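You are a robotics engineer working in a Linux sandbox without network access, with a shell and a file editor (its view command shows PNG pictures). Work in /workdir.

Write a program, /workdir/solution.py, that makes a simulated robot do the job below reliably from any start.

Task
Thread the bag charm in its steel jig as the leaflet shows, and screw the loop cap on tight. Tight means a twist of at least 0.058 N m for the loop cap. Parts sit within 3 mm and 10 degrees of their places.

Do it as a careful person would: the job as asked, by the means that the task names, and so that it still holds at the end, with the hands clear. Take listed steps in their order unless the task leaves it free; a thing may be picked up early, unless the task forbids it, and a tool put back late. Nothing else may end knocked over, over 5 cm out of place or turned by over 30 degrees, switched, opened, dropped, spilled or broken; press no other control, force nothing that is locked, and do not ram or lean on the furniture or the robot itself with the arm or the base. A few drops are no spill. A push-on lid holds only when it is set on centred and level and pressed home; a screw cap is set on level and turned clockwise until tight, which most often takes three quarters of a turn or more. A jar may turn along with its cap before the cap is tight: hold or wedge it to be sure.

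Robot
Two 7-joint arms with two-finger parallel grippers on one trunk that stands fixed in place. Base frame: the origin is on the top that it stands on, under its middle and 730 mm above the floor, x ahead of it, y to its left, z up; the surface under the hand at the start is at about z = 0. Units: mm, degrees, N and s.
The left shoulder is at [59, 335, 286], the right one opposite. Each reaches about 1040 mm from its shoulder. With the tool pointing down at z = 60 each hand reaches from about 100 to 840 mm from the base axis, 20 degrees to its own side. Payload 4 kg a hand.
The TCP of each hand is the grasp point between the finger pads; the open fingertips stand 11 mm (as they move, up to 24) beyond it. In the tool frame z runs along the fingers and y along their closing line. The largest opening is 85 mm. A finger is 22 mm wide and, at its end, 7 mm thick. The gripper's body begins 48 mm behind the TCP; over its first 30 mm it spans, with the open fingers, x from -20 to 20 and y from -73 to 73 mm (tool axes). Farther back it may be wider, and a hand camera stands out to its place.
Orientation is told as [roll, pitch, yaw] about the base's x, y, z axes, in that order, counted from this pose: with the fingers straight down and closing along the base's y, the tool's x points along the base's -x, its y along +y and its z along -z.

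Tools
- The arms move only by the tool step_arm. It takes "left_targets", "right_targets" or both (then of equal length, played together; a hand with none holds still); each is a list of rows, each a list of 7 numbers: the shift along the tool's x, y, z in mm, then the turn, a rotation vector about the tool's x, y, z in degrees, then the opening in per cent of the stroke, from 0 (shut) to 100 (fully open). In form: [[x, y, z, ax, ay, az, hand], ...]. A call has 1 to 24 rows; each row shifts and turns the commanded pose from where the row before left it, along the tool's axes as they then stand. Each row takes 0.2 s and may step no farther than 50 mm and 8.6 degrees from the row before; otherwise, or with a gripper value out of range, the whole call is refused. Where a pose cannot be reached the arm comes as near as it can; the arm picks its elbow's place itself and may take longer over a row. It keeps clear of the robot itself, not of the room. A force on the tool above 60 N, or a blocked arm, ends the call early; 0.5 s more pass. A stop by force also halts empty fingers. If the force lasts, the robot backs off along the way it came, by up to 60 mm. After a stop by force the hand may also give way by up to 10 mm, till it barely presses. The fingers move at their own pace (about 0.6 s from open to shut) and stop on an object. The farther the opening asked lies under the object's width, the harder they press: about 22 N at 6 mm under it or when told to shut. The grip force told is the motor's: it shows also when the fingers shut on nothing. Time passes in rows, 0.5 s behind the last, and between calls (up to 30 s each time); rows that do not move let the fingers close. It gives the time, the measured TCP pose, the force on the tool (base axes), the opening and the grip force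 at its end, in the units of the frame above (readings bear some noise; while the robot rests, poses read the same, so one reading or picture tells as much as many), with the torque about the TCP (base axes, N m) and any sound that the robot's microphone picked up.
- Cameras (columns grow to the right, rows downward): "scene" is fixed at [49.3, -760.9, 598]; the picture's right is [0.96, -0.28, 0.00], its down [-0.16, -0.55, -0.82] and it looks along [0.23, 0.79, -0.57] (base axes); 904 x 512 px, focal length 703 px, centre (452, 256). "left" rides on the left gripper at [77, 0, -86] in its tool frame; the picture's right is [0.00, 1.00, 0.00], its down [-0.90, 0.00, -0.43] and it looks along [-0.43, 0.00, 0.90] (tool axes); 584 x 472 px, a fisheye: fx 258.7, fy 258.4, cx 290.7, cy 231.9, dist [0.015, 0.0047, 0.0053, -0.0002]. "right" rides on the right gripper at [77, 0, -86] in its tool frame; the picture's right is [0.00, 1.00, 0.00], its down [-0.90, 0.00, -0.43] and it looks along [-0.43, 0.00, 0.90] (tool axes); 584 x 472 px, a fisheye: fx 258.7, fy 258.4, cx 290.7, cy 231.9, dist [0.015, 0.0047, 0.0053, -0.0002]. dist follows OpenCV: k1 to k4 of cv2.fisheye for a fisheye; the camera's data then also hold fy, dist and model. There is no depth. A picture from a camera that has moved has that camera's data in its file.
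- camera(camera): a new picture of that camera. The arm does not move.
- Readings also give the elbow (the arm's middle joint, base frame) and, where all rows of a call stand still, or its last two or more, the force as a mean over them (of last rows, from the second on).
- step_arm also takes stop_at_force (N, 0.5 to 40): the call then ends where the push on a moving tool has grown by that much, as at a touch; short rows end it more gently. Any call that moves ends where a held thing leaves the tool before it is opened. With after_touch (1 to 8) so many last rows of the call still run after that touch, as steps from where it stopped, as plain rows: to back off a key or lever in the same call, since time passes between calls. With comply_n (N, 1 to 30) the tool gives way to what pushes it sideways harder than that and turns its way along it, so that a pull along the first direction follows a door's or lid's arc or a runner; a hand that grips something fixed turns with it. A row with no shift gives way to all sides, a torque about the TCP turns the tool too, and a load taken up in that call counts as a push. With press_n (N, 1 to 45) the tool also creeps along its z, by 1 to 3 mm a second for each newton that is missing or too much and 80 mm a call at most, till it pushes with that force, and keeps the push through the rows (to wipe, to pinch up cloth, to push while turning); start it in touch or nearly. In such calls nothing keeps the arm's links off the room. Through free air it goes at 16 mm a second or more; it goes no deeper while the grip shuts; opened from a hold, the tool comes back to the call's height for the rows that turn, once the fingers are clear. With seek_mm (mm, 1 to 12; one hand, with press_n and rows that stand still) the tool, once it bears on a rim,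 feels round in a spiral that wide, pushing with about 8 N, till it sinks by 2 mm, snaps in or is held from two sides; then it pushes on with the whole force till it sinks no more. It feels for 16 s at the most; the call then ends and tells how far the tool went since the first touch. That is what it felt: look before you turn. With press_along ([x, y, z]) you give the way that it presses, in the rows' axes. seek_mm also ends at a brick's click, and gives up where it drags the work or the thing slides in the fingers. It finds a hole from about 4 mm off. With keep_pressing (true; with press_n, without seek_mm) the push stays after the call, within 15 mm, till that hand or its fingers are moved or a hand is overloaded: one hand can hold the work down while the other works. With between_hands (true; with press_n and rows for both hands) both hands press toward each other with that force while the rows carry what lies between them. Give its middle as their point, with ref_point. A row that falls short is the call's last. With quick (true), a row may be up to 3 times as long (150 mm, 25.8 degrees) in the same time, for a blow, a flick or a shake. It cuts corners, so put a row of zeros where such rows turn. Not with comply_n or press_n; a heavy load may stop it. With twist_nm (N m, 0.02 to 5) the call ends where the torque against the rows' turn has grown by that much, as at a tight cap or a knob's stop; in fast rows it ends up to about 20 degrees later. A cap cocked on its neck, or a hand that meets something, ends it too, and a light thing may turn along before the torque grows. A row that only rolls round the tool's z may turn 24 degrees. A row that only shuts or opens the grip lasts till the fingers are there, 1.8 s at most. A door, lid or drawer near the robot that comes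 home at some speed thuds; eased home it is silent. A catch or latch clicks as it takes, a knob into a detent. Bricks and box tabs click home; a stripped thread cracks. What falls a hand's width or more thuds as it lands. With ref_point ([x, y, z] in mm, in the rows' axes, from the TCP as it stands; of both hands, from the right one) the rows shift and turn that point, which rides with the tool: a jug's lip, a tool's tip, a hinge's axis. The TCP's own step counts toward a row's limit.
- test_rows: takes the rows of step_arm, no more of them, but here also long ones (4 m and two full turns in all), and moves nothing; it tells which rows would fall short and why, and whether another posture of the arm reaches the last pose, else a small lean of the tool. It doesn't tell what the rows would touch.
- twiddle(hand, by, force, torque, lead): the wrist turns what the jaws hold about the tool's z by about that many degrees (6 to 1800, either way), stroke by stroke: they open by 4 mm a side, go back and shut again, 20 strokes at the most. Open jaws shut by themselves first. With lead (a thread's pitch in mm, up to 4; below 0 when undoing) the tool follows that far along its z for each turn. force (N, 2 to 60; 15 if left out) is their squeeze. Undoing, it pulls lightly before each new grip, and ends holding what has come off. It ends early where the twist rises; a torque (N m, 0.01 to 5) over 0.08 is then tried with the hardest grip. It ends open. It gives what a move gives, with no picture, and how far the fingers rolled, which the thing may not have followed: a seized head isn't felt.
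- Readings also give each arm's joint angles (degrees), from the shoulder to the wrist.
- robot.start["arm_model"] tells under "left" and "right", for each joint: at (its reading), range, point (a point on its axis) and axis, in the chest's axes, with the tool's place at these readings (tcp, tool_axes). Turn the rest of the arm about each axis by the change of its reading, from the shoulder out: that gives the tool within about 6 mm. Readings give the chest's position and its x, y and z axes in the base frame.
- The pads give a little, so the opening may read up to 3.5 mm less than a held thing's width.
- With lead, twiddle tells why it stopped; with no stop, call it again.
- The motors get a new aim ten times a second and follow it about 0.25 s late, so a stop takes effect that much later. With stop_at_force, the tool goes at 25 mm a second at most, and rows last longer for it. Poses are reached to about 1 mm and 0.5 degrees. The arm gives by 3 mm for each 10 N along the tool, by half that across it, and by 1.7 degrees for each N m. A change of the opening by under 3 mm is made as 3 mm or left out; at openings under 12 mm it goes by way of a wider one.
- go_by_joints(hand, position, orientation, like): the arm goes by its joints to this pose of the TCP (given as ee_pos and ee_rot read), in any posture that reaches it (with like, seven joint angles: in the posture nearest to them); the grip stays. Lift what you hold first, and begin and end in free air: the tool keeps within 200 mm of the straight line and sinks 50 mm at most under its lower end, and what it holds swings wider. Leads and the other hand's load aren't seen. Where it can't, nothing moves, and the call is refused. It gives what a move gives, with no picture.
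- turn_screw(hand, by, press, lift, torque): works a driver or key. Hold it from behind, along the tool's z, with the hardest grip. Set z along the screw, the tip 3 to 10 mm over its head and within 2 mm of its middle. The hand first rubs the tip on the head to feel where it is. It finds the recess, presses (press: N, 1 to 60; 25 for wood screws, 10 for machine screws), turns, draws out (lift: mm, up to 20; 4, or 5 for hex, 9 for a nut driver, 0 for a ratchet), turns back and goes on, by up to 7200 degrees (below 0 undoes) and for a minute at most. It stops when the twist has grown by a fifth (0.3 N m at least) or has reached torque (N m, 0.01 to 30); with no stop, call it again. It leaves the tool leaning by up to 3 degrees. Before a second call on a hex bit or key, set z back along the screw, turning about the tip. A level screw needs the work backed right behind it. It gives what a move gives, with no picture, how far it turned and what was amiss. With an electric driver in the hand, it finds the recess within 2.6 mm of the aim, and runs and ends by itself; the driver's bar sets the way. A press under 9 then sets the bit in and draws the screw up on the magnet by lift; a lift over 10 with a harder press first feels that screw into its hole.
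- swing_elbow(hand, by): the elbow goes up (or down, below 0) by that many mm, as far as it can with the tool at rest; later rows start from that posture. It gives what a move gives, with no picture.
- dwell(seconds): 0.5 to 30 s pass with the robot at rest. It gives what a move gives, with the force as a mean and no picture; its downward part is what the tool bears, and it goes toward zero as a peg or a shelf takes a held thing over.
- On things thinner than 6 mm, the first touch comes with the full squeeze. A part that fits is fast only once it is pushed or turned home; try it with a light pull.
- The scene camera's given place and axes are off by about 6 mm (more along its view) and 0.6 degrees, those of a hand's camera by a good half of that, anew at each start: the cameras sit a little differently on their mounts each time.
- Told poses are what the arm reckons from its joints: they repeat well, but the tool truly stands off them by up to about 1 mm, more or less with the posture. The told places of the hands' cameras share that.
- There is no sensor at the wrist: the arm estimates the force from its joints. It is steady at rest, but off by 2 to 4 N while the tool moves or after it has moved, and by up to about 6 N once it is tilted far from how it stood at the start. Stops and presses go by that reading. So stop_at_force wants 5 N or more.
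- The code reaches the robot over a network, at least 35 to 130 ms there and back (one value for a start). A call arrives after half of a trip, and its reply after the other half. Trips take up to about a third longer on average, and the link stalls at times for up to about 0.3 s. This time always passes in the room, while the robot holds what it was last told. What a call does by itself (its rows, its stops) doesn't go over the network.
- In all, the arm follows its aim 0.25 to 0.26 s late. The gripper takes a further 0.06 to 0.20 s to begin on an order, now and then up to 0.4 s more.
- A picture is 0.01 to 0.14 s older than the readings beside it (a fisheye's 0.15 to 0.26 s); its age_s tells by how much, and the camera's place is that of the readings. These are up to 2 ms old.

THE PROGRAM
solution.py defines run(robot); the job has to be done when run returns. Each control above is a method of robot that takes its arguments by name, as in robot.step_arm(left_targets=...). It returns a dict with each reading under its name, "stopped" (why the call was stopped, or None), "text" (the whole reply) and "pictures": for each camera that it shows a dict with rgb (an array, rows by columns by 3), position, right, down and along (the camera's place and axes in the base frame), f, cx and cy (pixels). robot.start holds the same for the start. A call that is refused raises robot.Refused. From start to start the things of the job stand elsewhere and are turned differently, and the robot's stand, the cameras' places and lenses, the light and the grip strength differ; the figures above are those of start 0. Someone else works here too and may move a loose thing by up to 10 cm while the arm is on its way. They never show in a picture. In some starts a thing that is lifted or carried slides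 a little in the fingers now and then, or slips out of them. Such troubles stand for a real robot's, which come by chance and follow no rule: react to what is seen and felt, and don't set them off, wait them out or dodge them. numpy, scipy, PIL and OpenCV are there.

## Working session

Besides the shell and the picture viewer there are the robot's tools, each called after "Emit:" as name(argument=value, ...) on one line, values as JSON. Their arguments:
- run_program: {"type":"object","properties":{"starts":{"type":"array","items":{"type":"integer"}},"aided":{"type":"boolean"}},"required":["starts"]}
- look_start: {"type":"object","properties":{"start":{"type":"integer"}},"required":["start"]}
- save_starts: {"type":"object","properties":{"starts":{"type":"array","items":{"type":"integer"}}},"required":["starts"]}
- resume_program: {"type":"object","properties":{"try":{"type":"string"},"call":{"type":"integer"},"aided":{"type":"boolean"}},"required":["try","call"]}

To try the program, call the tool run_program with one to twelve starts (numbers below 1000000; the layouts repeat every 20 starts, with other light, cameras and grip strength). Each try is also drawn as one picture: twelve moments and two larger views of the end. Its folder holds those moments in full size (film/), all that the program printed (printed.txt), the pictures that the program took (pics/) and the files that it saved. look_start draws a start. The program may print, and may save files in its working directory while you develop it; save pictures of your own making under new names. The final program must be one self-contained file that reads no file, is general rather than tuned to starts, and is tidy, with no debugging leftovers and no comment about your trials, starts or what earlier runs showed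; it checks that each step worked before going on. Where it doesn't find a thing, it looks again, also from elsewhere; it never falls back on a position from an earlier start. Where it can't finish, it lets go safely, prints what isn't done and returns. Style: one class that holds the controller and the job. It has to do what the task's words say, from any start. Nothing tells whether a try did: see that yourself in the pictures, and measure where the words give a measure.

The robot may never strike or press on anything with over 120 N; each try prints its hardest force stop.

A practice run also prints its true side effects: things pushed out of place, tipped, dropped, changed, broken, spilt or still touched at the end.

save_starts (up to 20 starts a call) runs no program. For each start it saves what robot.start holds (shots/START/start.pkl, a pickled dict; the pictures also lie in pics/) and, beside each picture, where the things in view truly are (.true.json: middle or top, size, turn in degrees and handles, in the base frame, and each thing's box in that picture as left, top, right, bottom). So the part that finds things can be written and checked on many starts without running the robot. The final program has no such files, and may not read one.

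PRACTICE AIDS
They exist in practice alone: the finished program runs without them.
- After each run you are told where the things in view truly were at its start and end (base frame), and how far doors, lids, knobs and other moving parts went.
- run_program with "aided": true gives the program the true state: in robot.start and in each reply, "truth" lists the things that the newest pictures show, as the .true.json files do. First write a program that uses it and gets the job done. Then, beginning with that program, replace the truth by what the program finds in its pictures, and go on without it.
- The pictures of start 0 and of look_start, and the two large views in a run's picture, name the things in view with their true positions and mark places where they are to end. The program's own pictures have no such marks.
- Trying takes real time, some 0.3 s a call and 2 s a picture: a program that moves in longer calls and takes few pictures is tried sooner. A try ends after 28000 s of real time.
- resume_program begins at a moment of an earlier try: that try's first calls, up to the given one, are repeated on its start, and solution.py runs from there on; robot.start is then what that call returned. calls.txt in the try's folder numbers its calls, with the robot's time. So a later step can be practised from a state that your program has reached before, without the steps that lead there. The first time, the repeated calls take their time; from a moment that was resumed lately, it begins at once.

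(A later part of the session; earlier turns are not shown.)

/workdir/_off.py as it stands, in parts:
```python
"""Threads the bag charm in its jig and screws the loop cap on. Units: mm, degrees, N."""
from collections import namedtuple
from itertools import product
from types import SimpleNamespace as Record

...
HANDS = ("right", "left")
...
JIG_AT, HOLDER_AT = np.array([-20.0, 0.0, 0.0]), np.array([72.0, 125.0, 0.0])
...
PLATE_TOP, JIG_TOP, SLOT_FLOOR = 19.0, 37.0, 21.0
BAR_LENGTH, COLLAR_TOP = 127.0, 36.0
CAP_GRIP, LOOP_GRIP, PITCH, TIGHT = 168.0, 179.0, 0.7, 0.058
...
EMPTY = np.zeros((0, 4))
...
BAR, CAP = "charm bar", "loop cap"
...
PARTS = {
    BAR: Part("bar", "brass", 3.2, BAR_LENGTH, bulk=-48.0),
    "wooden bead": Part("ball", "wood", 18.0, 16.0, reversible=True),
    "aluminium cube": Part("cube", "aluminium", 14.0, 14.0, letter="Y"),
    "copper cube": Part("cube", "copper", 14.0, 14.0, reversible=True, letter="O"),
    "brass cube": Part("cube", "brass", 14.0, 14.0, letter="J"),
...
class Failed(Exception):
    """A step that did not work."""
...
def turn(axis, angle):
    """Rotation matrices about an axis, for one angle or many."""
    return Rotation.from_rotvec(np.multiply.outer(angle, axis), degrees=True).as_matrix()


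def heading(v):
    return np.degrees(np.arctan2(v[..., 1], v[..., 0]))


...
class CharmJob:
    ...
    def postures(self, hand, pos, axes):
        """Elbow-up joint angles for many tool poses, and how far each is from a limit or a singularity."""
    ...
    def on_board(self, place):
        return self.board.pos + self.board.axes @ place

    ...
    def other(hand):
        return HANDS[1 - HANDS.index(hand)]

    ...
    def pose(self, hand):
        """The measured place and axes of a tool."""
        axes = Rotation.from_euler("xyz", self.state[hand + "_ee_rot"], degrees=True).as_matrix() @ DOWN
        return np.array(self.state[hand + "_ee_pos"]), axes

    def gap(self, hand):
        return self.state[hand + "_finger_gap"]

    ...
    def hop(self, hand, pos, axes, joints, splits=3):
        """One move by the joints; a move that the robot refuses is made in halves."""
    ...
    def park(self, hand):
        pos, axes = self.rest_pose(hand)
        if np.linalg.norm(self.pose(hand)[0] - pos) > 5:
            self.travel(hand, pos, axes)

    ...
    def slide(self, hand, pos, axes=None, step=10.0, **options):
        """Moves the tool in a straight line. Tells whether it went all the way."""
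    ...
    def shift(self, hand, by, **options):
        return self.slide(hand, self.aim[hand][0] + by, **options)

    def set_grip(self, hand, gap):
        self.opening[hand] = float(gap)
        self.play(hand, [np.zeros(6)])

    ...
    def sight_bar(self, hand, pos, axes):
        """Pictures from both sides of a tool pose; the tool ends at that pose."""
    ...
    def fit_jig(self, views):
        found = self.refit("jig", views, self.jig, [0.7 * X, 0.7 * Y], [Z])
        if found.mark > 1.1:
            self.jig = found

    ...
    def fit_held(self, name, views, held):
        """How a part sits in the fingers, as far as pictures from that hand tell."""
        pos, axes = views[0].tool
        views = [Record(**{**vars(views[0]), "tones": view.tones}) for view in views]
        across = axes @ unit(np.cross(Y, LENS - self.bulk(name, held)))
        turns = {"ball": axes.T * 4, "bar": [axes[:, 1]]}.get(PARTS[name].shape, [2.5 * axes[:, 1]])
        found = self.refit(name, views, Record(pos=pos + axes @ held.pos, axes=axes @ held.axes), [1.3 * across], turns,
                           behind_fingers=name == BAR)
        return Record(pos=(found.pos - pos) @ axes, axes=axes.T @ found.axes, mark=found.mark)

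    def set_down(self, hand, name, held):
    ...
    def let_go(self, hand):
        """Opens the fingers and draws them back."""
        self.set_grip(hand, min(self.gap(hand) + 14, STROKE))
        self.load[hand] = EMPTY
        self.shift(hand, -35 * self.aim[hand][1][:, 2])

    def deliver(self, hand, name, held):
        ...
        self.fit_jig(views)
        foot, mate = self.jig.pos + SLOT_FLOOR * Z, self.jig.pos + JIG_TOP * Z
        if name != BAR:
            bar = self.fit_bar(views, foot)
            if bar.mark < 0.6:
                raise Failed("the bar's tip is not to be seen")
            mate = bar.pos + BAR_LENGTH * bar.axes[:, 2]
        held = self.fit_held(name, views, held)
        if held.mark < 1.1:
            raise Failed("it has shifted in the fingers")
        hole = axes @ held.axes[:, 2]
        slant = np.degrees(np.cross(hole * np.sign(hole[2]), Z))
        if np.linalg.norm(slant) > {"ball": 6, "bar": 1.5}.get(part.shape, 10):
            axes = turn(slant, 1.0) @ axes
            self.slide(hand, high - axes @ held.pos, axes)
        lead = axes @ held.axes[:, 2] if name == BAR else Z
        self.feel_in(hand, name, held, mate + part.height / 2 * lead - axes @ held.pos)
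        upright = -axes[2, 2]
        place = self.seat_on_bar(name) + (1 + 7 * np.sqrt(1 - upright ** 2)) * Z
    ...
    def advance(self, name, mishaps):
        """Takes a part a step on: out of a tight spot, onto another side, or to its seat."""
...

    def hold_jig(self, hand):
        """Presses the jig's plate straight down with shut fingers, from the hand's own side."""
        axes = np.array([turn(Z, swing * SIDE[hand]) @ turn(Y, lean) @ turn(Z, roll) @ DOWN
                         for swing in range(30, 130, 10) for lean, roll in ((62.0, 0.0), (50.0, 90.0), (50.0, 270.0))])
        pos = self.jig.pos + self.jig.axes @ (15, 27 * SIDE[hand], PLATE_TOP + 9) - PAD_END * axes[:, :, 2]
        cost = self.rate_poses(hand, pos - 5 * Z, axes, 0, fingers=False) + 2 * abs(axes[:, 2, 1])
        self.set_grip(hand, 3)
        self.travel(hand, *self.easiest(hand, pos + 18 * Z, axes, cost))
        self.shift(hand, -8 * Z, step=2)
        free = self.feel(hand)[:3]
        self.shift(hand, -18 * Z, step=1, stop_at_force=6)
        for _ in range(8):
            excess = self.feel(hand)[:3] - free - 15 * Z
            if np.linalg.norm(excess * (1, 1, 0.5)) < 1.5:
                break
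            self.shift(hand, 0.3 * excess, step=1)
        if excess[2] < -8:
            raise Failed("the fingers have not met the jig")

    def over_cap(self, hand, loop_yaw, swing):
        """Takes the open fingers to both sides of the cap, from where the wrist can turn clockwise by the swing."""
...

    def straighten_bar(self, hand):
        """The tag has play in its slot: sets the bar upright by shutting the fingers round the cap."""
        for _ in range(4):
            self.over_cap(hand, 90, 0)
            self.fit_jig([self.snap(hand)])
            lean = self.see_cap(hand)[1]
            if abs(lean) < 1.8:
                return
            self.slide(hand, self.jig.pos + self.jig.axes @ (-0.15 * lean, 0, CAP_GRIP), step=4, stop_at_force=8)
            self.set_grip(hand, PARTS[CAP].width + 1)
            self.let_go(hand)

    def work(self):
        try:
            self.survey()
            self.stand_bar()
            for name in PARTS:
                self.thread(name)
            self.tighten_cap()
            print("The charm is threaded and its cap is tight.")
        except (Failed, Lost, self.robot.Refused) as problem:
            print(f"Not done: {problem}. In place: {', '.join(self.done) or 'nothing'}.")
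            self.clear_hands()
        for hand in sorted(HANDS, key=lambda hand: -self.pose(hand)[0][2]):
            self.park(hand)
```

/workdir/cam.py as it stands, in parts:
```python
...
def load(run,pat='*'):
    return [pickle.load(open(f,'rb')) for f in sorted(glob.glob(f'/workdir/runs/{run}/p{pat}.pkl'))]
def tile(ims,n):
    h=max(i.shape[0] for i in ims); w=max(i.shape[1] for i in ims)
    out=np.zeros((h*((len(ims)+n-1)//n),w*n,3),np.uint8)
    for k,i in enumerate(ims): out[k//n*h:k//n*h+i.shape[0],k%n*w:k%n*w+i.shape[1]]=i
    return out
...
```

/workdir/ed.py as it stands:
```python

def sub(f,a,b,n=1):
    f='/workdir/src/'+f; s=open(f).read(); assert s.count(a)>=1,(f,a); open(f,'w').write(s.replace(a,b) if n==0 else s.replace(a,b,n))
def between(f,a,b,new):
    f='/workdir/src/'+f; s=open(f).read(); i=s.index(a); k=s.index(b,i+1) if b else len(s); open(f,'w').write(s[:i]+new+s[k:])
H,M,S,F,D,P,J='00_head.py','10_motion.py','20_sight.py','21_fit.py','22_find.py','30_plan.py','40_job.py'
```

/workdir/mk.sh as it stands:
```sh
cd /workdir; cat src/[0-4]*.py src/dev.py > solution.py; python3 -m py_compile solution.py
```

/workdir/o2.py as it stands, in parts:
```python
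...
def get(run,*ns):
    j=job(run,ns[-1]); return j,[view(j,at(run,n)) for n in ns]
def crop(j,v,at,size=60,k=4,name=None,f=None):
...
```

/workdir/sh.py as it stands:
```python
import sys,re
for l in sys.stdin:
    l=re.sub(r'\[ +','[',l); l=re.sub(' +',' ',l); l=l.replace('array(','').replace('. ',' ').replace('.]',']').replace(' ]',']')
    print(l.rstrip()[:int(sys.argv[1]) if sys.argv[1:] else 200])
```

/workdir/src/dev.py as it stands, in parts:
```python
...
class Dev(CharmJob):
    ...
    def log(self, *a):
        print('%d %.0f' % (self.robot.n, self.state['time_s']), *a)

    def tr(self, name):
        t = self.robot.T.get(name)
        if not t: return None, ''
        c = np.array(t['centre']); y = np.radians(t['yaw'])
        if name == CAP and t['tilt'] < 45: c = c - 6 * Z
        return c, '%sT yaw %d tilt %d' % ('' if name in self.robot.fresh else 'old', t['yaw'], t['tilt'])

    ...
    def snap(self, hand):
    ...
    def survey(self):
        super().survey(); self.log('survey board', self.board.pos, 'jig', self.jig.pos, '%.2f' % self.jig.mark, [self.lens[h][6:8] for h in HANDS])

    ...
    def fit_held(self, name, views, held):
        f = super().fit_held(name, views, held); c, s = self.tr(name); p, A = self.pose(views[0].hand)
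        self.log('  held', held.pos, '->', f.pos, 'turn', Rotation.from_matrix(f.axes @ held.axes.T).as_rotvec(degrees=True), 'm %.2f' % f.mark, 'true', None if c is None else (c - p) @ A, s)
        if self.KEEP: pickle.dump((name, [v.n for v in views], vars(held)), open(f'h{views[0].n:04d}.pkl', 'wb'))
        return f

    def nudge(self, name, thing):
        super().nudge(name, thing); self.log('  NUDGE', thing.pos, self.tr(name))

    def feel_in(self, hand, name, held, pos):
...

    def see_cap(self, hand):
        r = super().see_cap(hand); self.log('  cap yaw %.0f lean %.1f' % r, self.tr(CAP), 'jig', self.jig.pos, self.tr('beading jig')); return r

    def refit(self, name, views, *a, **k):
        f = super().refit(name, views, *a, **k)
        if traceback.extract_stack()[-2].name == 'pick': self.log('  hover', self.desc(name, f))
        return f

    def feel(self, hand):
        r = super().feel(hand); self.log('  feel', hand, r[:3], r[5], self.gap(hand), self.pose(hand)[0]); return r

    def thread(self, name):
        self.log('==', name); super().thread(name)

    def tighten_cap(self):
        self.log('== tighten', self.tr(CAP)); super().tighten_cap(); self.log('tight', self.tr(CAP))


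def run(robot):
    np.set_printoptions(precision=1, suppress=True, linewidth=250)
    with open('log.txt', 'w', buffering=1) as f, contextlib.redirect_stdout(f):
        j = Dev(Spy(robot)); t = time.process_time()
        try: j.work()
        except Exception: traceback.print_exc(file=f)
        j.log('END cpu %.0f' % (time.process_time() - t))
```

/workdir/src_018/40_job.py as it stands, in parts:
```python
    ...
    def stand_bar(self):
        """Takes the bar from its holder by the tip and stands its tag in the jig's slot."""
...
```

```bash
cd /workdir && python3 - <<'E'
from ed import *
sub(J,"            self.stand_bar()\n","")
sub(J,'''        turns = {"ball": axes.T * 4, "bar": [axes[:, 1]]}.get(PARTS[name].shape, [2.5 * axes[:, 1]])
        found = self.refit(name, views, Record(pos=pos + axes @ held.pos, axes=axes @ held.axes), [1.3 * across], turns,
                           behind_fingers=name == BAR)
        return Record(pos=(found.pos - pos) @ axes, axes=axes.T @ found.axes, mark=found.mark)
''','''        shape = PARTS[name].shape
        turns = 4 * axes.T if shape == "ball" else [{"bar": 1.0, "cap": 0.3}.get(shape, 2.5) * axes[:, 1]]
        guess = Record(pos=pos + axes @ held.pos, axes=axes @ held.axes)
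        found = self.refit(name, views, guess, [1.3 * across], turns, behind_fingers=name == BAR)
        if found.mark < 1.1 or np.linalg.norm(found.pos - guess.pos) > 6.5:
            raise Failed("it has shifted in the fingers")
        return Record(pos=(found.pos - pos) @ axes, axes=axes.T @ found.axes)
''')
sub(J,'''        if held.mark < 1.1:
            raise Failed("it has shifted in the fingers")
        hole''','''        hole''')
between(J,"    def thread(self, name):","    def hold_jig",'''    def thread(self, name):
        """Puts the next part in its place, trying anew after each mishap."""
        mishaps = 0
        for _ in range(16):
            try:
                self.advance(name, mishaps)
            except Failed as mishap:
                print(f"{name}: {mishap}")
                mishaps += 1
                self.clear_hands()
            if name in self.done:
                return
        raise Failed(f"the {name} could not be threaded")

    def clear_hands(self):
        for hand in HANDS:
            if self.pose(hand)[0][2] < 200:
                self.let_go(hand)
            self.load[hand] = EMPTY

''')
between(J,"    def see_cap(self","    def straighten_bar",'''    def see_cap(self, views):
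        """The yaw of the cap's loop against the jig, and how far the cap leans off the jig's middle."""
        guess = Record(pos=self.jig.pos + (SLOT_FLOOR + BAR_LENGTH - 0.5) * Z, axes=self.jig.axes)
        cap = self.refit(CAP, views, guess, [2 * X, Y, 0.3 * Z], [40 * Z], count=3000, behind_fingers=False)
        if cap.mark < 0.7:
            raise Failed("the cap is not on the bar")
        return heading(cap.axes[:, 0] @ self.jig.axes), (cap.pos - self.jig.pos) @ self.jig.axes[:, 0]

    def spin_cap(self, hand):
        """Runs the cap down its thread by its body, until it resists or no longer follows the fingers."""
        axes, grip, last = self.over_cap(hand, 90, 135), self.jig.pos + CAP_GRIP * Z, None
        self.slide(hand, grip, step=4, stop_at_force=8)
        for stroke in range(20):
            self.state = self.robot.twiddle(hand=hand, by=135, lead=PITCH, torque=0.07)
            resists = "twist" in (self.state["stopped"] or "")
            self.hop(hand, grip, axes, self.postures(hand, grip, axes)[0][0])
            yaw = self.see_cap([self.snap(hand)])[0] if resists or stroke >= 10 else None
            if None not in (yaw, last) and abs((yaw - last + 90) % 180 - 90) < 15 or resists and stroke >= 10:
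                self.shift(hand, 40 * Z)
                return
            last = yaw
        raise Failed("the cap does not take its thread")

    def twist_cap(self, hand):
        """Gives the cap its last twist by the loop, if it can be in line with the tag, while the jig is held."""
        yaw = self.see_cap(self.sight_bar(hand, *self.aim[hand]))[0]
        self.park(hand)
        self.hold_jig(self.other(hand))
        axes = self.over_cap(hand, yaw, 90)
        self.fit_jig([self.snap(hand)])
        loop = self.jig.pos + LOOP_GRIP * Z
        self.slide(hand, loop, step=4, stop_at_force=8)
        self.set_grip(hand, 0)
        if not 2 < self.gap(hand) < 9:
            raise Failed("the fingers have missed the cap's loop")
        slack, thickness = self.feel(hand)[5], self.gap(hand)
        in_line = (yaw - 90) % 180
        for angle in np.arange(in_line if 30 < in_line < 75 else 35, 100, 12):
            self.slide(hand, loop, turn(Z, -angle) @ axes)
            if self.feel(hand)[5] - slack > TIGHT + 0.02 or self.gap(hand) > thickness + 0.45:
                break
        else:
            raise Failed("the cap does not get tight")
        self.slide(hand, loop, turn(Z, 4 - angle) @ axes)
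        self.let_go(hand)
        self.shift(self.other(hand), 20 * Z)

    def tighten_cap(self, hand):
        for _ in range(3):
            try:
                self.park(self.other(hand))
                self.spin_cap(hand)
                self.twist_cap(hand)
                return
            except Failed as mishap:
                print(f"{CAP}: {mishap}")
                self.clear_hands()
        raise Failed("the cap could not be tightened")

''')
between(J,"    def straighten_bar",None,'''    def straighten_bar(self, hand):
        """The tag has play in its slot: sets the bar upright by shutting the fingers round the cap."""
        self.park(hand)
        self.park(self.other(hand))
        for _ in range(4):
            self.over_cap(hand, 90, 0)
            views = [self.snap(hand)]
            self.fit_jig(views)
            lean = self.see_cap(views)[1]
            if abs(lean) < 1.8:
                return
            self.slide(hand, self.jig.pos + self.jig.axes @ (-0.15 * lean, 0, CAP_GRIP), step=4, stop_at_force=8)
            self.set_grip(hand, PARTS[CAP].width + 1)
            self.let_go(hand)

    def work(self):
        try:
            self.survey()
            for name in PARTS:
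                self.thread(name)
            hand = "left" if self.jig.pos[1] > 0 else "right"
            self.tighten_cap(hand)
            with suppress(Failed):
                self.straighten_bar(hand)
            print("The charm is threaded and its cap is tight.")
        except (Failed, Lost, self.robot.Refused) as problem:
            print(f"Not done: {problem}. In place: {', '.join(self.done) or 'nothing'}.")
            self.clear_hands()
        for hand in sorted(HANDS, key=lambda hand: -self.pose(hand)[0][2]):
            with suppress(Failed):
                self.park(hand)
''')
sub(H,"from collections import namedtuple\n","from collections import namedtuple\nfrom contextlib import suppress\n")
sub('dev.py','''    def see_cap(self, hand):
        r = super().see_cap(hand);''','''    def see_cap(self, views):
        r = super().see_cap(views);''')
sub('dev.py','''    def tighten_cap(self):
        self.log('== tighten', self.tr(CAP)); super().tighten_cap(); self.log('tight', self.tr(CAP))''','''    def tighten_cap(self, hand):
        self.log('== tighten', self.tr(CAP)); super().tighten_cap(hand); self.log('tight', self.tr(CAP))''')
sub('dev.py','''        f = super().fit_held(name, views, held); c, s = self.tr(name); p, A = self.pose(views[0].hand)
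        self.log('  held', held.pos, '->', f.pos, 'turn', Rotation.from_matrix(f.axes @ held.axes.T).as_rotvec(degrees=True), 'm %.2f' % f.mark, 'true', None if c is None else (c - p) @ A, s)
        if self.KEEP: pickle.dump((name, [v.n for v in views], vars(held)), open(f'h{views[0].n:04d}.pkl', 'wb'))
        return f
''','''        if self.KEEP: pickle.dump((name, [v.n for v in views], vars(held)), open(f'h{views[0].n:04d}.pkl', 'wb'))
        try: return super().fit_held(name, views, held)
        finally:
            c, s = self.tr(name); p, A = self.pose(views[0].hand); p0, A0 = views[0].tool; f = self.lastfit
            self.log('  held', held.pos, '->', (f.pos - p0) @ A0, 'turn', Rotation.from_matrix(A0.T @ f.axes @ held.axes.T).as_rotvec(degrees=True), 'm %.2f' % f.mark, 'true', None if c is None else (c - p) @ A, s)
''')
sub('dev.py','''        f = super().refit(name, views, *a, **k)
''','''        f = self.lastfit = super().refit(name, views, *a, **k)
''')
E
sh mk.sh; du -sh runs; df -h /workdir | tail -1
```

```text
2.6G	runs
/dev/vda        252G  4.0G   78G   5% /
```

Emit:
run_program(starts=[14,15], aided=true)

```text
start 14: the program ran to its end; ended at 766 s after 328 calls; force stops 0; side effects: none; picture: runs/020_start14/film.png
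truly, at the start (base frame, mm): charm bar middle [278.0, 166.0, 72.0], turned -90.0 degrees; wooden bead middle [297.0, -93.0, 17.0], turned 140.0 degrees; aluminium cube middle [52.0, 112.0, 7.0], turned 73.0 degrees; copper cube middle [315.0, 53.0, 16.0], turned -158.0 degrees; brass cube middle [311.0, 155.0, 16.0], turned 136.0 degrees; pink bead middle [103.0, -9.0, 14.0], turned -109.0 degrees; teal bead middle [218.0, -55.0, 17.0], turned -130.0 degrees; loop cap middle [337.0, 215.0, 7.0], turned 10.0 degrees; leaflet middle [466.0, 88.0, 133.0], turned -91.0 degrees; black work board middle [206.0, 41.0, 12.0], turned -90.0 degrees; beading jig middle [186.0, 41.0, 23.0], turned -90.0 degrees; white bead middle [206.0, -114.0, 14.0], turned -90.0 degrees; purple bead middle [144.0, -54.0, 17.0], turned -90.0 degrees
truly, at the end (base frame, mm): charm bar middle [186.0, 41.0, 84.0], turned -90.0 degrees; wooden bead middle [297.0, -93.0, 17.0], turned 140.0 degrees; aluminium cube middle [52.0, 112.0, 7.0], turned 73.0 degrees; copper cube middle [315.0, 53.0, 16.0], turned -158.0 degrees; brass cube middle [349.0, 154.0, 7.0], turned 78.0 degrees; pink bead middle [103.0, -9.0, 14.0], turned -109.0 degrees; teal bead middle [218.0, -55.0, 17.0], turned -130.0 degrees; loop cap middle [337.0, 215.0, 7.0], turned 10.0 degrees

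start 15: the program ran to its end; ended at 1126 s after 446 calls; force stops 0; side effects: none; picture: runs/020_start15/film.png
truly, at the start (base frame, mm): charm bar middle [328.0, 66.0, 72.0], turned -90.0 degrees; wooden bead middle [106.0, -179.0, 8.0], turned 72.0 degrees; aluminium cube middle [329.0, -78.0, 16.0], turned -171.0 degrees; copper cube middle [226.0, 117.0, 16.0], turned 151.0 degrees; brass cube middle [188.0, 67.0, 16.0], turned 88.0 degrees; pink bead middle [147.0, 190.0, 5.0], turned -32.0 degrees; teal bead middle [275.0, -142.0, 17.0], turned 46.0 degrees; loop cap middle [184.0, -19.0, 16.0], turned -95.0 degrees; leaflet middle [499.0, -86.0, 133.0], turned -94.0 degrees; white bead middle [256.0, -214.0, 14.0], turned -90.0 degrees; blue cloth middle [351.0, -518.0, 16.0], its own corners [[398.0, -619.0, 5.0], [346.0, -522.0, 1.0], [260.0, -408.0, 1.0], [418.0, -538.0, 1.0]], 26% lying open; purple bead middle [194.0, -154.0, 17.0], turned -90.0 degrees; black work board middle [256.0, -59.0, 12.0], turned -90.0 degrees; beading jig middle [236.0, -59.0, 23.0], turned -90.0 degrees
truly, at the end (base frame, mm): charm bar middle [236.0, -60.0, 84.0], turned -90.0 degrees; wooden bead middle [236.0, -59.0, 65.0], turned -20.0 degrees; aluminium cube middle [235.0, -59.0, 80.0], turned 90.0 degrees; copper cube middle [236.0, -59.0, 94.0], turned 90.0 degrees; brass cube middle [235.0, -59.0, 108.0], turned 180.0 degrees; pink bead middle [235.0, -59.0, 120.0], turned -174.0 degrees; teal bead middle [235.0, -59.0, 132.0], turned 44.0 degrees; loop cap middle [236.0, -60.0, 153.0], turned -96.0 degrees
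```

```bash
cd /workdir && python3 sh.py 190 < runs/020_start14/log.txt | head -60; echo ======; python3 sh.py 190 < runs/020_start15/log.txt | grep -v -e ' fit ' -e 'shows locate True' -e hover
```

```text
32 81 survey board [205.9 40.7 0] jig [185.9 41 0] 1.40 [[205.4, 40.6]), [206.3, 40.9])]
32 81 == charm bar
40 96 bar tip [0.6 -0.3] m 1.03 jig [185.9 41] -0.1 1.40 [278 166 72] T yaw -90 tilt 0
 STOP 43 step_arm stopped in row 6 (left hand): the held thing left the tool; the commanded pose is now the measured one
charm bar: the part has slipped from the fingers
53 112 bar tip [-4.8 -1.1] m 0.87 jig [185.9 41] -0.1 1.40 [274 166 72] T yaw -90 tilt 4
63 126 held [-0.6 -0 57.6] -> [-0.4 -0 57.7] turn [0 0.1 -0] m 0.90 true [-1.3 -0.1 58.8] T yaw -90 tilt 0
charm bar: no place to lay the charm bar down
74 152 fit charm bar [68, 71, 74] [316.4 101.7 6.2] m 1.18 tilt 94 yaw 1 err [130.4 60.7 -77.8] T yaw -90 tilt 0
74 152 shows locate True col 0.57
74 152 plan inf 0.2s
76 158 plan inf 0.2s
86 176 NUDGE [316.4 101.7 6.2] ([186., 41., 84]), 'T yaw -90 tilt 0')
100 204 fit charm bar [93, 96, 100] [379.4 124.8 30.8] m 0.65 tilt 61 yaw 122 err [193.4 83.8 -53.2] T yaw -90 tilt 0
100 204 shows locate False col 0.75 [379.4 124.8 30.8] m 0.65 tilt 61 yaw 122 err [193.4 83.8 -53.2] T yaw -90 tilt 0
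113 233 fit charm bar [105, 109, 113] [319.4 170.8 6.4] m 0.92 tilt 87 yaw 179 err [133.4 129.8 -77.6] T yaw -90 tilt 0
113 233 shows locate False col 0.01 [319.4 170.8 6.4] m 0.92 tilt 87 yaw 179 err [133.4 129.8 -77.6] T yaw -90 tilt 0
151 328 fit charm bar [144, 147, 151] [392.5 123.4 17.8] m 0.62 tilt 75 yaw 44 err [206.5 82.4 -66.2] T yaw -90 tilt 0
151 328 shows locate False col 0.51 [392.5 123.4 17.8] m 0.62 tilt 75 yaw 44 err [206.5 82.4 -66.2] T yaw -90 tilt 0
162 352 fit charm bar [155, 158, 162] [278.8 230.8 4.9] m 0.85 tilt 87 yaw -93 err [92.8 189.8 -79.1] T yaw -90 tilt 0
162 352 shows locate True col 0.12
162 352 plan inf 0.2s
164 359 plan inf 0.1s
charm bar: there is no room for the fingers
177 385 fit charm bar [169, 173, 177] [319.5 168.9 6.9] m 0.85 tilt 92 yaw 0 err [133.5 127.9 -77.1] T yaw -90 tilt 0
177 385 shows locate False col 0.02 [319.5 168.9 6.9] m 0.85 tilt 92 yaw 0 err [133.5 127.9 -77.1] T yaw -90 tilt 0
188 411 fit charm bar [181, 184, 188] [380.8 125.3 32.7] m 0.71 tilt 64 yaw -135 err [194.8 84.3 -51.3] T yaw -90 tilt 0
188 411 shows locate False col 0.78 [380.8 125.3 32.7] m 0.71 tilt 64 yaw -135 err [194.8 84.3 -51.3] T yaw -90 tilt 0
226 511 fit charm bar [219, 222, 226] [287.1 230.9 4.9] m 0.83 tilt 87 yaw -93 err [101.1 189.9 -79.1] T yaw -90 tilt 0
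226 511 shows locate False col 0.54 [287.1 230.9 4.9] m 0.83 tilt 87 yaw -93 err [101.1 189.9 -79.1] T yaw -90 tilt 0
237 537 fit charm bar [230, 233, 237] [377.5 126.5 27.5] m 0.66 tilt 58 yaw 140 err [191.5 85.5 -56.5] T yaw -90 tilt 0
237 537 shows locate False col 0.80 [377.5 126.5 27.5] m 0.66 tilt 58 yaw 140 err [191.5 85.5 -56.5] T yaw -90 tilt 0
276 638 fit charm bar [268, 272, 276] [285.1 231 5.5] m 0.81 tilt 86 yaw -92 err [99.1 190 -78.5] T yaw -90 tilt 0
276 638 shows locate False col 0.44 [285.1 231 5.5] m 0.81 tilt 86 yaw -92 err [99.1 190 -78.5] T yaw -90 tilt 0
288 667 fit charm bar [280, 284, 288] [384 122.5 35.6] m 0.78 tilt 60 yaw 47 err [198 81.5 -48.4] T yaw -90 tilt 0
288 667 shows locate False col 0.65 [384 122.5 35.6] m 0.78 tilt 60 yaw 47 err [198 81.5 -48.4] T yaw -90 tilt 0
302 692 fit charm bar [295, 298, 302] [260.1 -75.9 11.7] m 0.81 tilt 99 yaw 25 err [74.1 -116.9 -72.3] T yaw -90 tilt 0
302 692 shows locate False col 0.07 [260.1 -75.9 11.7] m 0.81 tilt 99 yaw 25 err [74.1 -116.9 -72.3] T yaw -90 tilt 0
Not done: the charm bar is nowhere to be seen In place: nothing.
328 766 END cpu 50
======
32 89 survey board [256 -58.5 0] jig [236.2 -58.5 0] 1.61 [[255.9, -58.8]), [256.2, -58.2])]
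32 89 == charm bar
40 105 bar tip [-0 -0.1] m 1.46 jig [236.2 -58.5] -0.0 1.61 [328 66 72] T yaw -90 tilt 0
50 119 held [0.3 -0 57.5] -> [0.9 0 57.7] turn [0 -0.2 -0] m 1.15 true [0.4 -0.4 57.4] T yaw -90 tilt 0
53 126 pecks [-0.3 0 -11]
59 136 shows seated True col 0.41 [236 -58.3 84.5] m 1.16 tilt 0 yaw 0 err [0 0.7 0.5] T yaw -90 tilt 0
59 136 == wooden bead
73 175 plan 4.0 right seat [5 0 20] z [-0.2 -0.5 -0.9] gap 34.0 0.8s
75 184 plan 0.1 left seat [0 0 17.5] z [0 0 -1] gap 34.0 1.1s
90 209 bar tip [-0.9 -0.7] m 1.59 jig [236.2 -58.2] 0.1 1.75 [236 -59 84] T yaw -90 tilt 0
90 209 held [-0 0 17.3] -> [-0.2 -0 17.1] turn [1.2 -2 0.6] m 2.18 true [-0.1 0.4 17.5] T yaw -13 tilt 0
93 216 pecks [0.4 0.1 -11.3]
99 229 shows seated True col 0.92 [237.2 -58.3 65.1] m 1.63 tilt 0 yaw 3 err [0.2 0.7 0.1] T yaw -19 tilt 2
99 229 == aluminium cube
112 258 plan 0.1 right seat [0 0 18.5] z [-0 -0 -1] gap 30.0 0.2s
128 299 bar tip [3.5 -0.2] m 1.09 jig [237 -58.6] 0.3 1.60 [238 -59 84] T yaw -90 tilt 2
128 299 held [-0.1 -0 17.9] -> [-0.1 0 17.9] turn [0 -1.1 0] m 1.97 true [0.6 0.1 18] T yaw 89 tilt 0
131 307 pecks [-0.4 0.2 -10.9]
138 319 shows seated True col 0.89 [235.5 -58.3 80] m 1.40 tilt 0 yaw 1 err [0.5 0.7 -0] T yaw 91 tilt 0
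138 319 == copper cube
149 350 plan 0.7 left seat [1.6 0 19.6] z [-0.1 0.1 -1] gap 30.0 0.2s
164 376 bar tip [-0.9 -0.1] m 1.17 jig [236.3 -58.2] 0.4 1.57 [236 -59 84] T yaw -90 tilt 0
164 376 held [2.1 -0 19] -> [2 0 18.9] turn [-0 -0.8 0] m 2.46 true [2.4 -0.2 18.4] T yaw 90 tilt 0
167 384 pecks [0.4 0.8 -11.5]
173 397 shows seated True col 0.87 [238.9 -57.5 94] m 1.54 tilt 0 yaw 1 err [-0.1 0.5 -0] T yaw 90 tilt 2
173 397 == brass cube
199 470 plan 0.6 left seat [1.6 0 19.6] z [-0 0.1 -1] gap 30.0 0.2s
216 504 bar tip [5.1 0] m 1.44 jig [236.1 -58.3] 0.4 1.55 [238 -59 84] T yaw -90 tilt 2
216 504 held [1 -0 19.2] -> [1 0 19.3] turn [0 0.1 0] m 2.31 true [1.5 0.5 19.4] T yaw 180 tilt 0
219 512 pecks [-0.3 0 -11.3]
225 530 shows seated True col 0.86 [235.9 -57.6 108] m 1.59 tilt 0 yaw -0 err [-0.1 0.4 -0] T yaw -180 tilt 0
225 530 == pink bead
235 547 plan 3.3 left seat [7.2 0 22.2] z [-0.3 0.4 -0.9] gap 36.0 0.6s
236 558 plan 0.0 right seat [0 0 20.5] z [-0 0 -1] gap 36.0 0.7s
251 584 bar tip [-0.1 0.1] m 1.45 jig [236.5 -58.3] 0.2 1.61 [236 -59 84] T yaw -90 tilt 0
251 584 held [0.1 -0 20.2] -> [-0.1 0 20] turn [0 0.6 -0] m 2.13 true [0.2 -0 20.1] T yaw -171 tilt 0
254 591 pecks [-0 0.2 -11.2]
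260 612 shows seated True col 0.95 [236.5 -58.2 120] m 1.46 tilt 0 yaw 2 err [0.5 0.8 0] T yaw -172 tilt 0
260 612 == teal bead
272 634 plan 0.6 right seat [1.1 0 19.2] z [-0.1 0 -1] gap 33.0 0.6s
287 657 bar tip [-0.1 0] m 1.38 jig [236.1 -58.6] 0.1 1.56 [236 -59 84] T yaw -90 tilt 0
287 657 held [1.2 0 18.3] -> [0.5 -0 17.8] turn [2.6 1 -0.2] m 2.54 true [1.3 0 18.2] T yaw 46 tilt 1
290 664 pecks [-0.2 -0.3 -11.3]
296 681 shows seated True col 0.85 [235.4 -58.1 132.5] m 1.82 tilt 0 yaw -2 err [0.4 0.9 0.5] T yaw 47 tilt 0
296 681 == loop cap
309 712 plan 19.9 right seat [0 0 18.5] z [0 0 -1] gap 30.0 0.2s
311 720 plan 19.8 left seat [0 0 18.5] z [0 0 -1] gap 30.0 0.2s
328 752 SETDOWN ([299., -164., 16]), 'T yaw -90 tilt 90') [0 -0.2 -1]
341 786 plan 18.4 right seat [1.6 0 19.6] z [-0.1 0 -1] gap 30.0 0.2s
343 795 plan 5.1 left seat [7.1 0 20.1] z [0.7 -0 -0.7] gap 30.0 0.2s
360 824 bar tip [0.1 0.2] m 1.99 jig [236 -58.2] 1.6 1.77 [236 -59 84] T yaw -90 tilt 0
360 824 held [7.4 0 20.4] -> [7.4 0 20.4] turn [-0 -0 0] m 2.19 true [7.3 0.1 19.5] T yaw -36 tilt 1
366 836 pecks [-3.8 1.9 -1.4] [-0.2 0.6 -6.3]
372 844 shows seated True col 0.87 [235.5 -58.1 150] m 1.85 tilt 0 yaw -16 err [-0.5 0.9 -0] T yaw -36 tilt 0
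372 844 == tighten ([236., -59., 150]), 'T yaw -36 tilt 0')
 STOP 397 twiddle the twist at the wrist rose to the torque asked for
 twiddle 397 ['fingers rolled: 72.0', 'strokes: 3', 'stopped: the twist at the wrist rose to the torque asked for'] [67.5, 13.2, 12.8, 121.1, -4.0, 46.0, -57.9]
400 1040 cap yaw 134 lean -0.2 ([236., -58., 147]), 'T yaw -46 tilt 0') jig [236 -58.2 0] ([236., -59., 23]), 'T yaw -90 tilt 0')
409 1050 cap yaw 136 lean 0.1 ([236., -58., 147]), 'T yaw -46 tilt 0') jig [236 -58.2 0] ([236., -59., 23]), 'T yaw -90 tilt 0')
414 1063 feel left [2.5 1.3 1.8] -0.11 2.4 [259.5 -14.5 54.2]
416 1069 feel left [2.9 -0.1 3.8] -0.19 1.9 [259.7 -14.4 42.3]
418 1073 feel left [3.3 4.3 7.3] -0.11 2.4 [260.8 -13.2 40]
420 1076 feel left [3.2 3.6 14.1] -0.15 2.9 [261 -13.1 39.9]
422 1079 feel left [3.1 1.6 13.7] -0.13 3.1 [260.9 -13.1 39.8]
424 1082 feel left [3.1 1.9 15.8] -0.13 3.1 [260.9 -13.2 39.8]
431 1095 feel right [-0.3 0.4 0] 0.09 4.0 [236.2 -59.5 179.2]
433 1100 feel right [-1.6 -0.7 0.3] 0.14 4.0 [236.1 -59.5 179.2]
435 1103 feel right [-0.4 -1 -0.5] 0.28 4.0 [236 -59.4 179.2]
439 1108 tight ([236., -60., 147]), 'T yaw -96 tilt 0')
445 1122 cap yaw 85 lean 0.4 ([236., -60., 147]), 'T yaw -96 tilt 0') jig [235.6 -60.3 0] ([236., -60., 23]), 'T yaw -90 tilt 0')
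The charm is threaded and its cap is tight.
446 1126 END cpu 41
```

View /workdir/runs/020_start14/film.png

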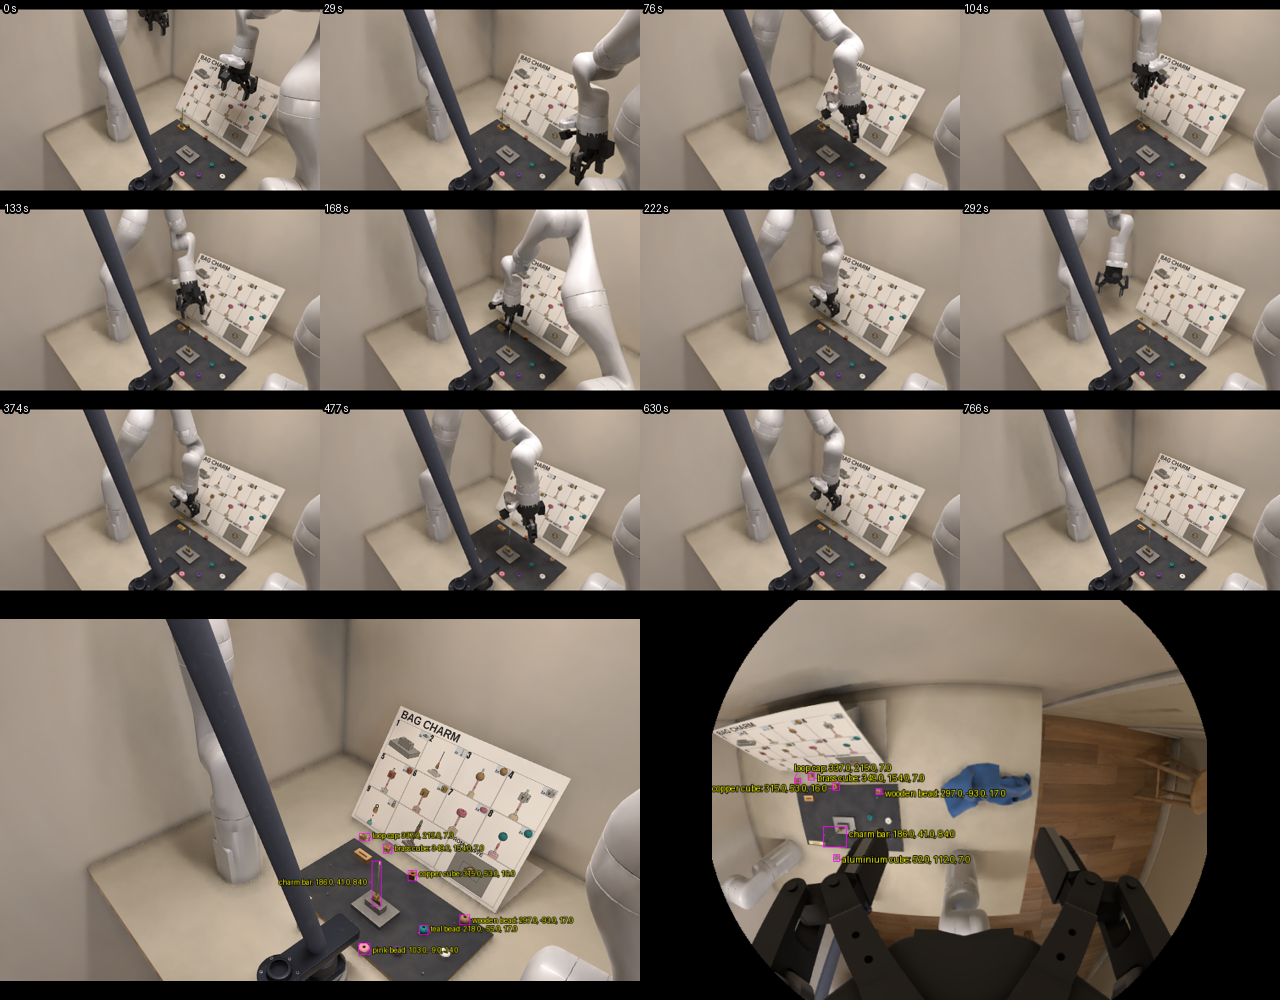

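```bash
cd /workdir && cat o2.py; cat t_bar2.py; ls runs/020_start14 | head -30 | tr '\n' ' '
```

```text
import os,glob,pickle,numpy as np,cv2,sys,time
np.set_printoptions(precision=2,suppress=True,linewidth=220)
open('/workdir/_off.py','w').write(''.join(open(f).read() for f in sorted(glob.glob('/workdir/src/[0-4]*.py'))))
from _off import *
from cam import tile
class Replay:
    start=pickle.load(open('/workdir/shots/0/start.pkl','rb'))
    def dwell(s,seconds): return s.d['last']
    def camera(s,camera): return {'pictures':{camera:s.d}}
def files(run,pat='*'): return sorted(glob.glob(f'/workdir/runs/{run}/p[0-9]*_{pat}.pkl'))
def num(f): return int(os.path.basename(f)[1:5])
def at(run,n):
    return [f for f in files(run) if num(f)<=n][-1]
def view(j,f):
    d=pickle.load(open(f,'rb')); d['rgb']=cv2.imdecode(d['rgb'],1); j.robot.d=d
    v=j.snap(d['cam']); v.tag=d['tag']; v.rgb=d['rgb'][...,::-1].copy(); v.T={t['name']:t for t in d['truth'] or []}; v.n=num(f); v.d=d; return v
def job(run,n):
    j=CharmJob(Replay()); d=pickle.load(open(at(run,n),'rb'))
    for k,x in d['job'].items(): setattr(j,k,Record(**x) if k in ('board','jig','bar','leaflet') and x else x)
    j.state=d['last']
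    if 'threaded' in d['job']: j.done=[BAR]+j.threaded
    if j.jig:
        j.lay_out_map(); j.remember(view(j,at(run,n)))
    return j
def get(run,*ns):
    j=job(run,ns[-1]); return j,[view(j,at(run,n)) for n in ns]
def crop(j,v,at,size=60,k=4,name=None,f=None):
    m=j.project(v,np.asarray(at,float)); u,w=int(m[0])-size//2,int(m[1])-size//2
    im=cv2.getRectSubPix(v.rgb,(size,size),(u+size/2-.5,w+size/2-.5)); im=cv2.resize((255*(im/255)**.75).astype(np.uint8),None,fx=k,fy=k,interpolation=cv2.INTER_CUBIC)
    if f is not None:
        o=j.outline(name); s=unit((v.eye-f.pos-f.axes@o[:,:3].mean(0))@f.axes); e,wt=j.evidence(o,v,f.pos[None],f.axes[None],behind_fingers=False)
        P=f.pos+(o[:,:3]+unit(np.cross(o[:,3:6],s))*o[:,12:13])@f.axes.T
        for q,a in zip((j.project(v,P)-[u,w]+.5)*k-.5,wt[0]):
            if a>0.3 and 0<=q.min() and q.max()<size*k-1: im[int(round(q[1])),int(round(q[0]))]=(0,255,0)
    cv2.putText(im,str(v.n),(2,12),0,0.45,(0,255,255))
    return im
from o2 import *
import _off
out=[]
for hf in sorted(glob.glob('runs/018_start*/h*.pkl')):
    run=hf.split('/')[1]; name,ns,held=pickle.load(open(hf,'rb'))
    j,vs=get(run,*ns)
    if not j.threaded: continue
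    j.fit_jig(vs); foot=j.jig.pos+SLOT_FLOOR*Z
    r=[]
    base=CharmJob.outline
    for w,ww in ((0,1),(0.3,1),(1,0.01)):
        def outl(n,w=w):
            o=base(j,n)
            if n==BAR and w:
                o[:,3:6]*=ww
                t=base(j,j.threaded[-1]); t[:,2]+=j.filled()-PARTS[j.threaded[-1]].height/2; t[:,3:6]*=w; o=np.concatenate([o,t])
            return o
        j.outline=outl
        f=j.fit_bar(vs,foot); r.append('%5.1f %4.1f %.2f'%(*(f.axes[:2,2]*127),f.mark))
    T=vs[0].T.get(BAR) or vs[1].T.get(BAR)
    print(run[9:],name[:4],' | '.join(r),T and (np.array(T['centre'])-foot)[:2].round(1)*2,T and T['tilt'],'tz %.1f'%vs[0].tool[1][2,2])
calls.txt film film.png h0059.pkl log.txt p0004_survey.pkl p0006_survey.pkl p0009_look_around.pkl p0012_look_around.pkl p0015_look_around.pkl p0018_look_around.pkl p0022_look_around.pkl p0025_look_around.pkl p0029_look_around.pkl p0032_look_around.pkl p0036_sight_bar.pkl p0039_sight_bar.pkl p0049_sight_bar.pkl p0052_sight_bar.pkl p0059_sight_bar.pkl p0062_sight_bar.pkl p0068_look_closely.pkl p0071_look_closely.pkl p0074_look_closely.pkl p0086_note_place.pkl p0093_look_closely.pkl p0096_look_closely.pkl p0100_look_closely.pkl p0105_look_closely.pkl p0109_look_closely.pkl 
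```

```bash
cd /workdir && cat > t_tmp.py <<'E'
from o2 import *
ims=[]
for run in ('020_start14','020_start15'):
    hf=sorted(glob.glob(f'runs/{run}/h*.pkl'))[0]; name,ns,held=pickle.load(open(hf,'rb'))
    j,vs=get(run,*ns); held=Record(**held)
    for v in vs:
        p,A=v.tool; f=Record(pos=p+A@held.pos,axes=A@held.axes)
        ims+= [crop(j,v,f.pos-20*f.axes[:,2],100,3)]
    v=vs[0];p,A=v.tool; f=Record(pos=p+A@held.pos,axes=A@held.axes)
    ims+=[crop(j,v,f.pos-20*f.axes[:,2],100,3,BAR,f)]
j,vs=get('020_start14',36,39)
ims+=[crop(j,v,j.on_board(HOLDER_AT+60*Z),150,2) for v in vs]
cv2.imwrite('v.png',tile(ims,4))
E
python3 t_tmp.py
```

```text
(no output)
```

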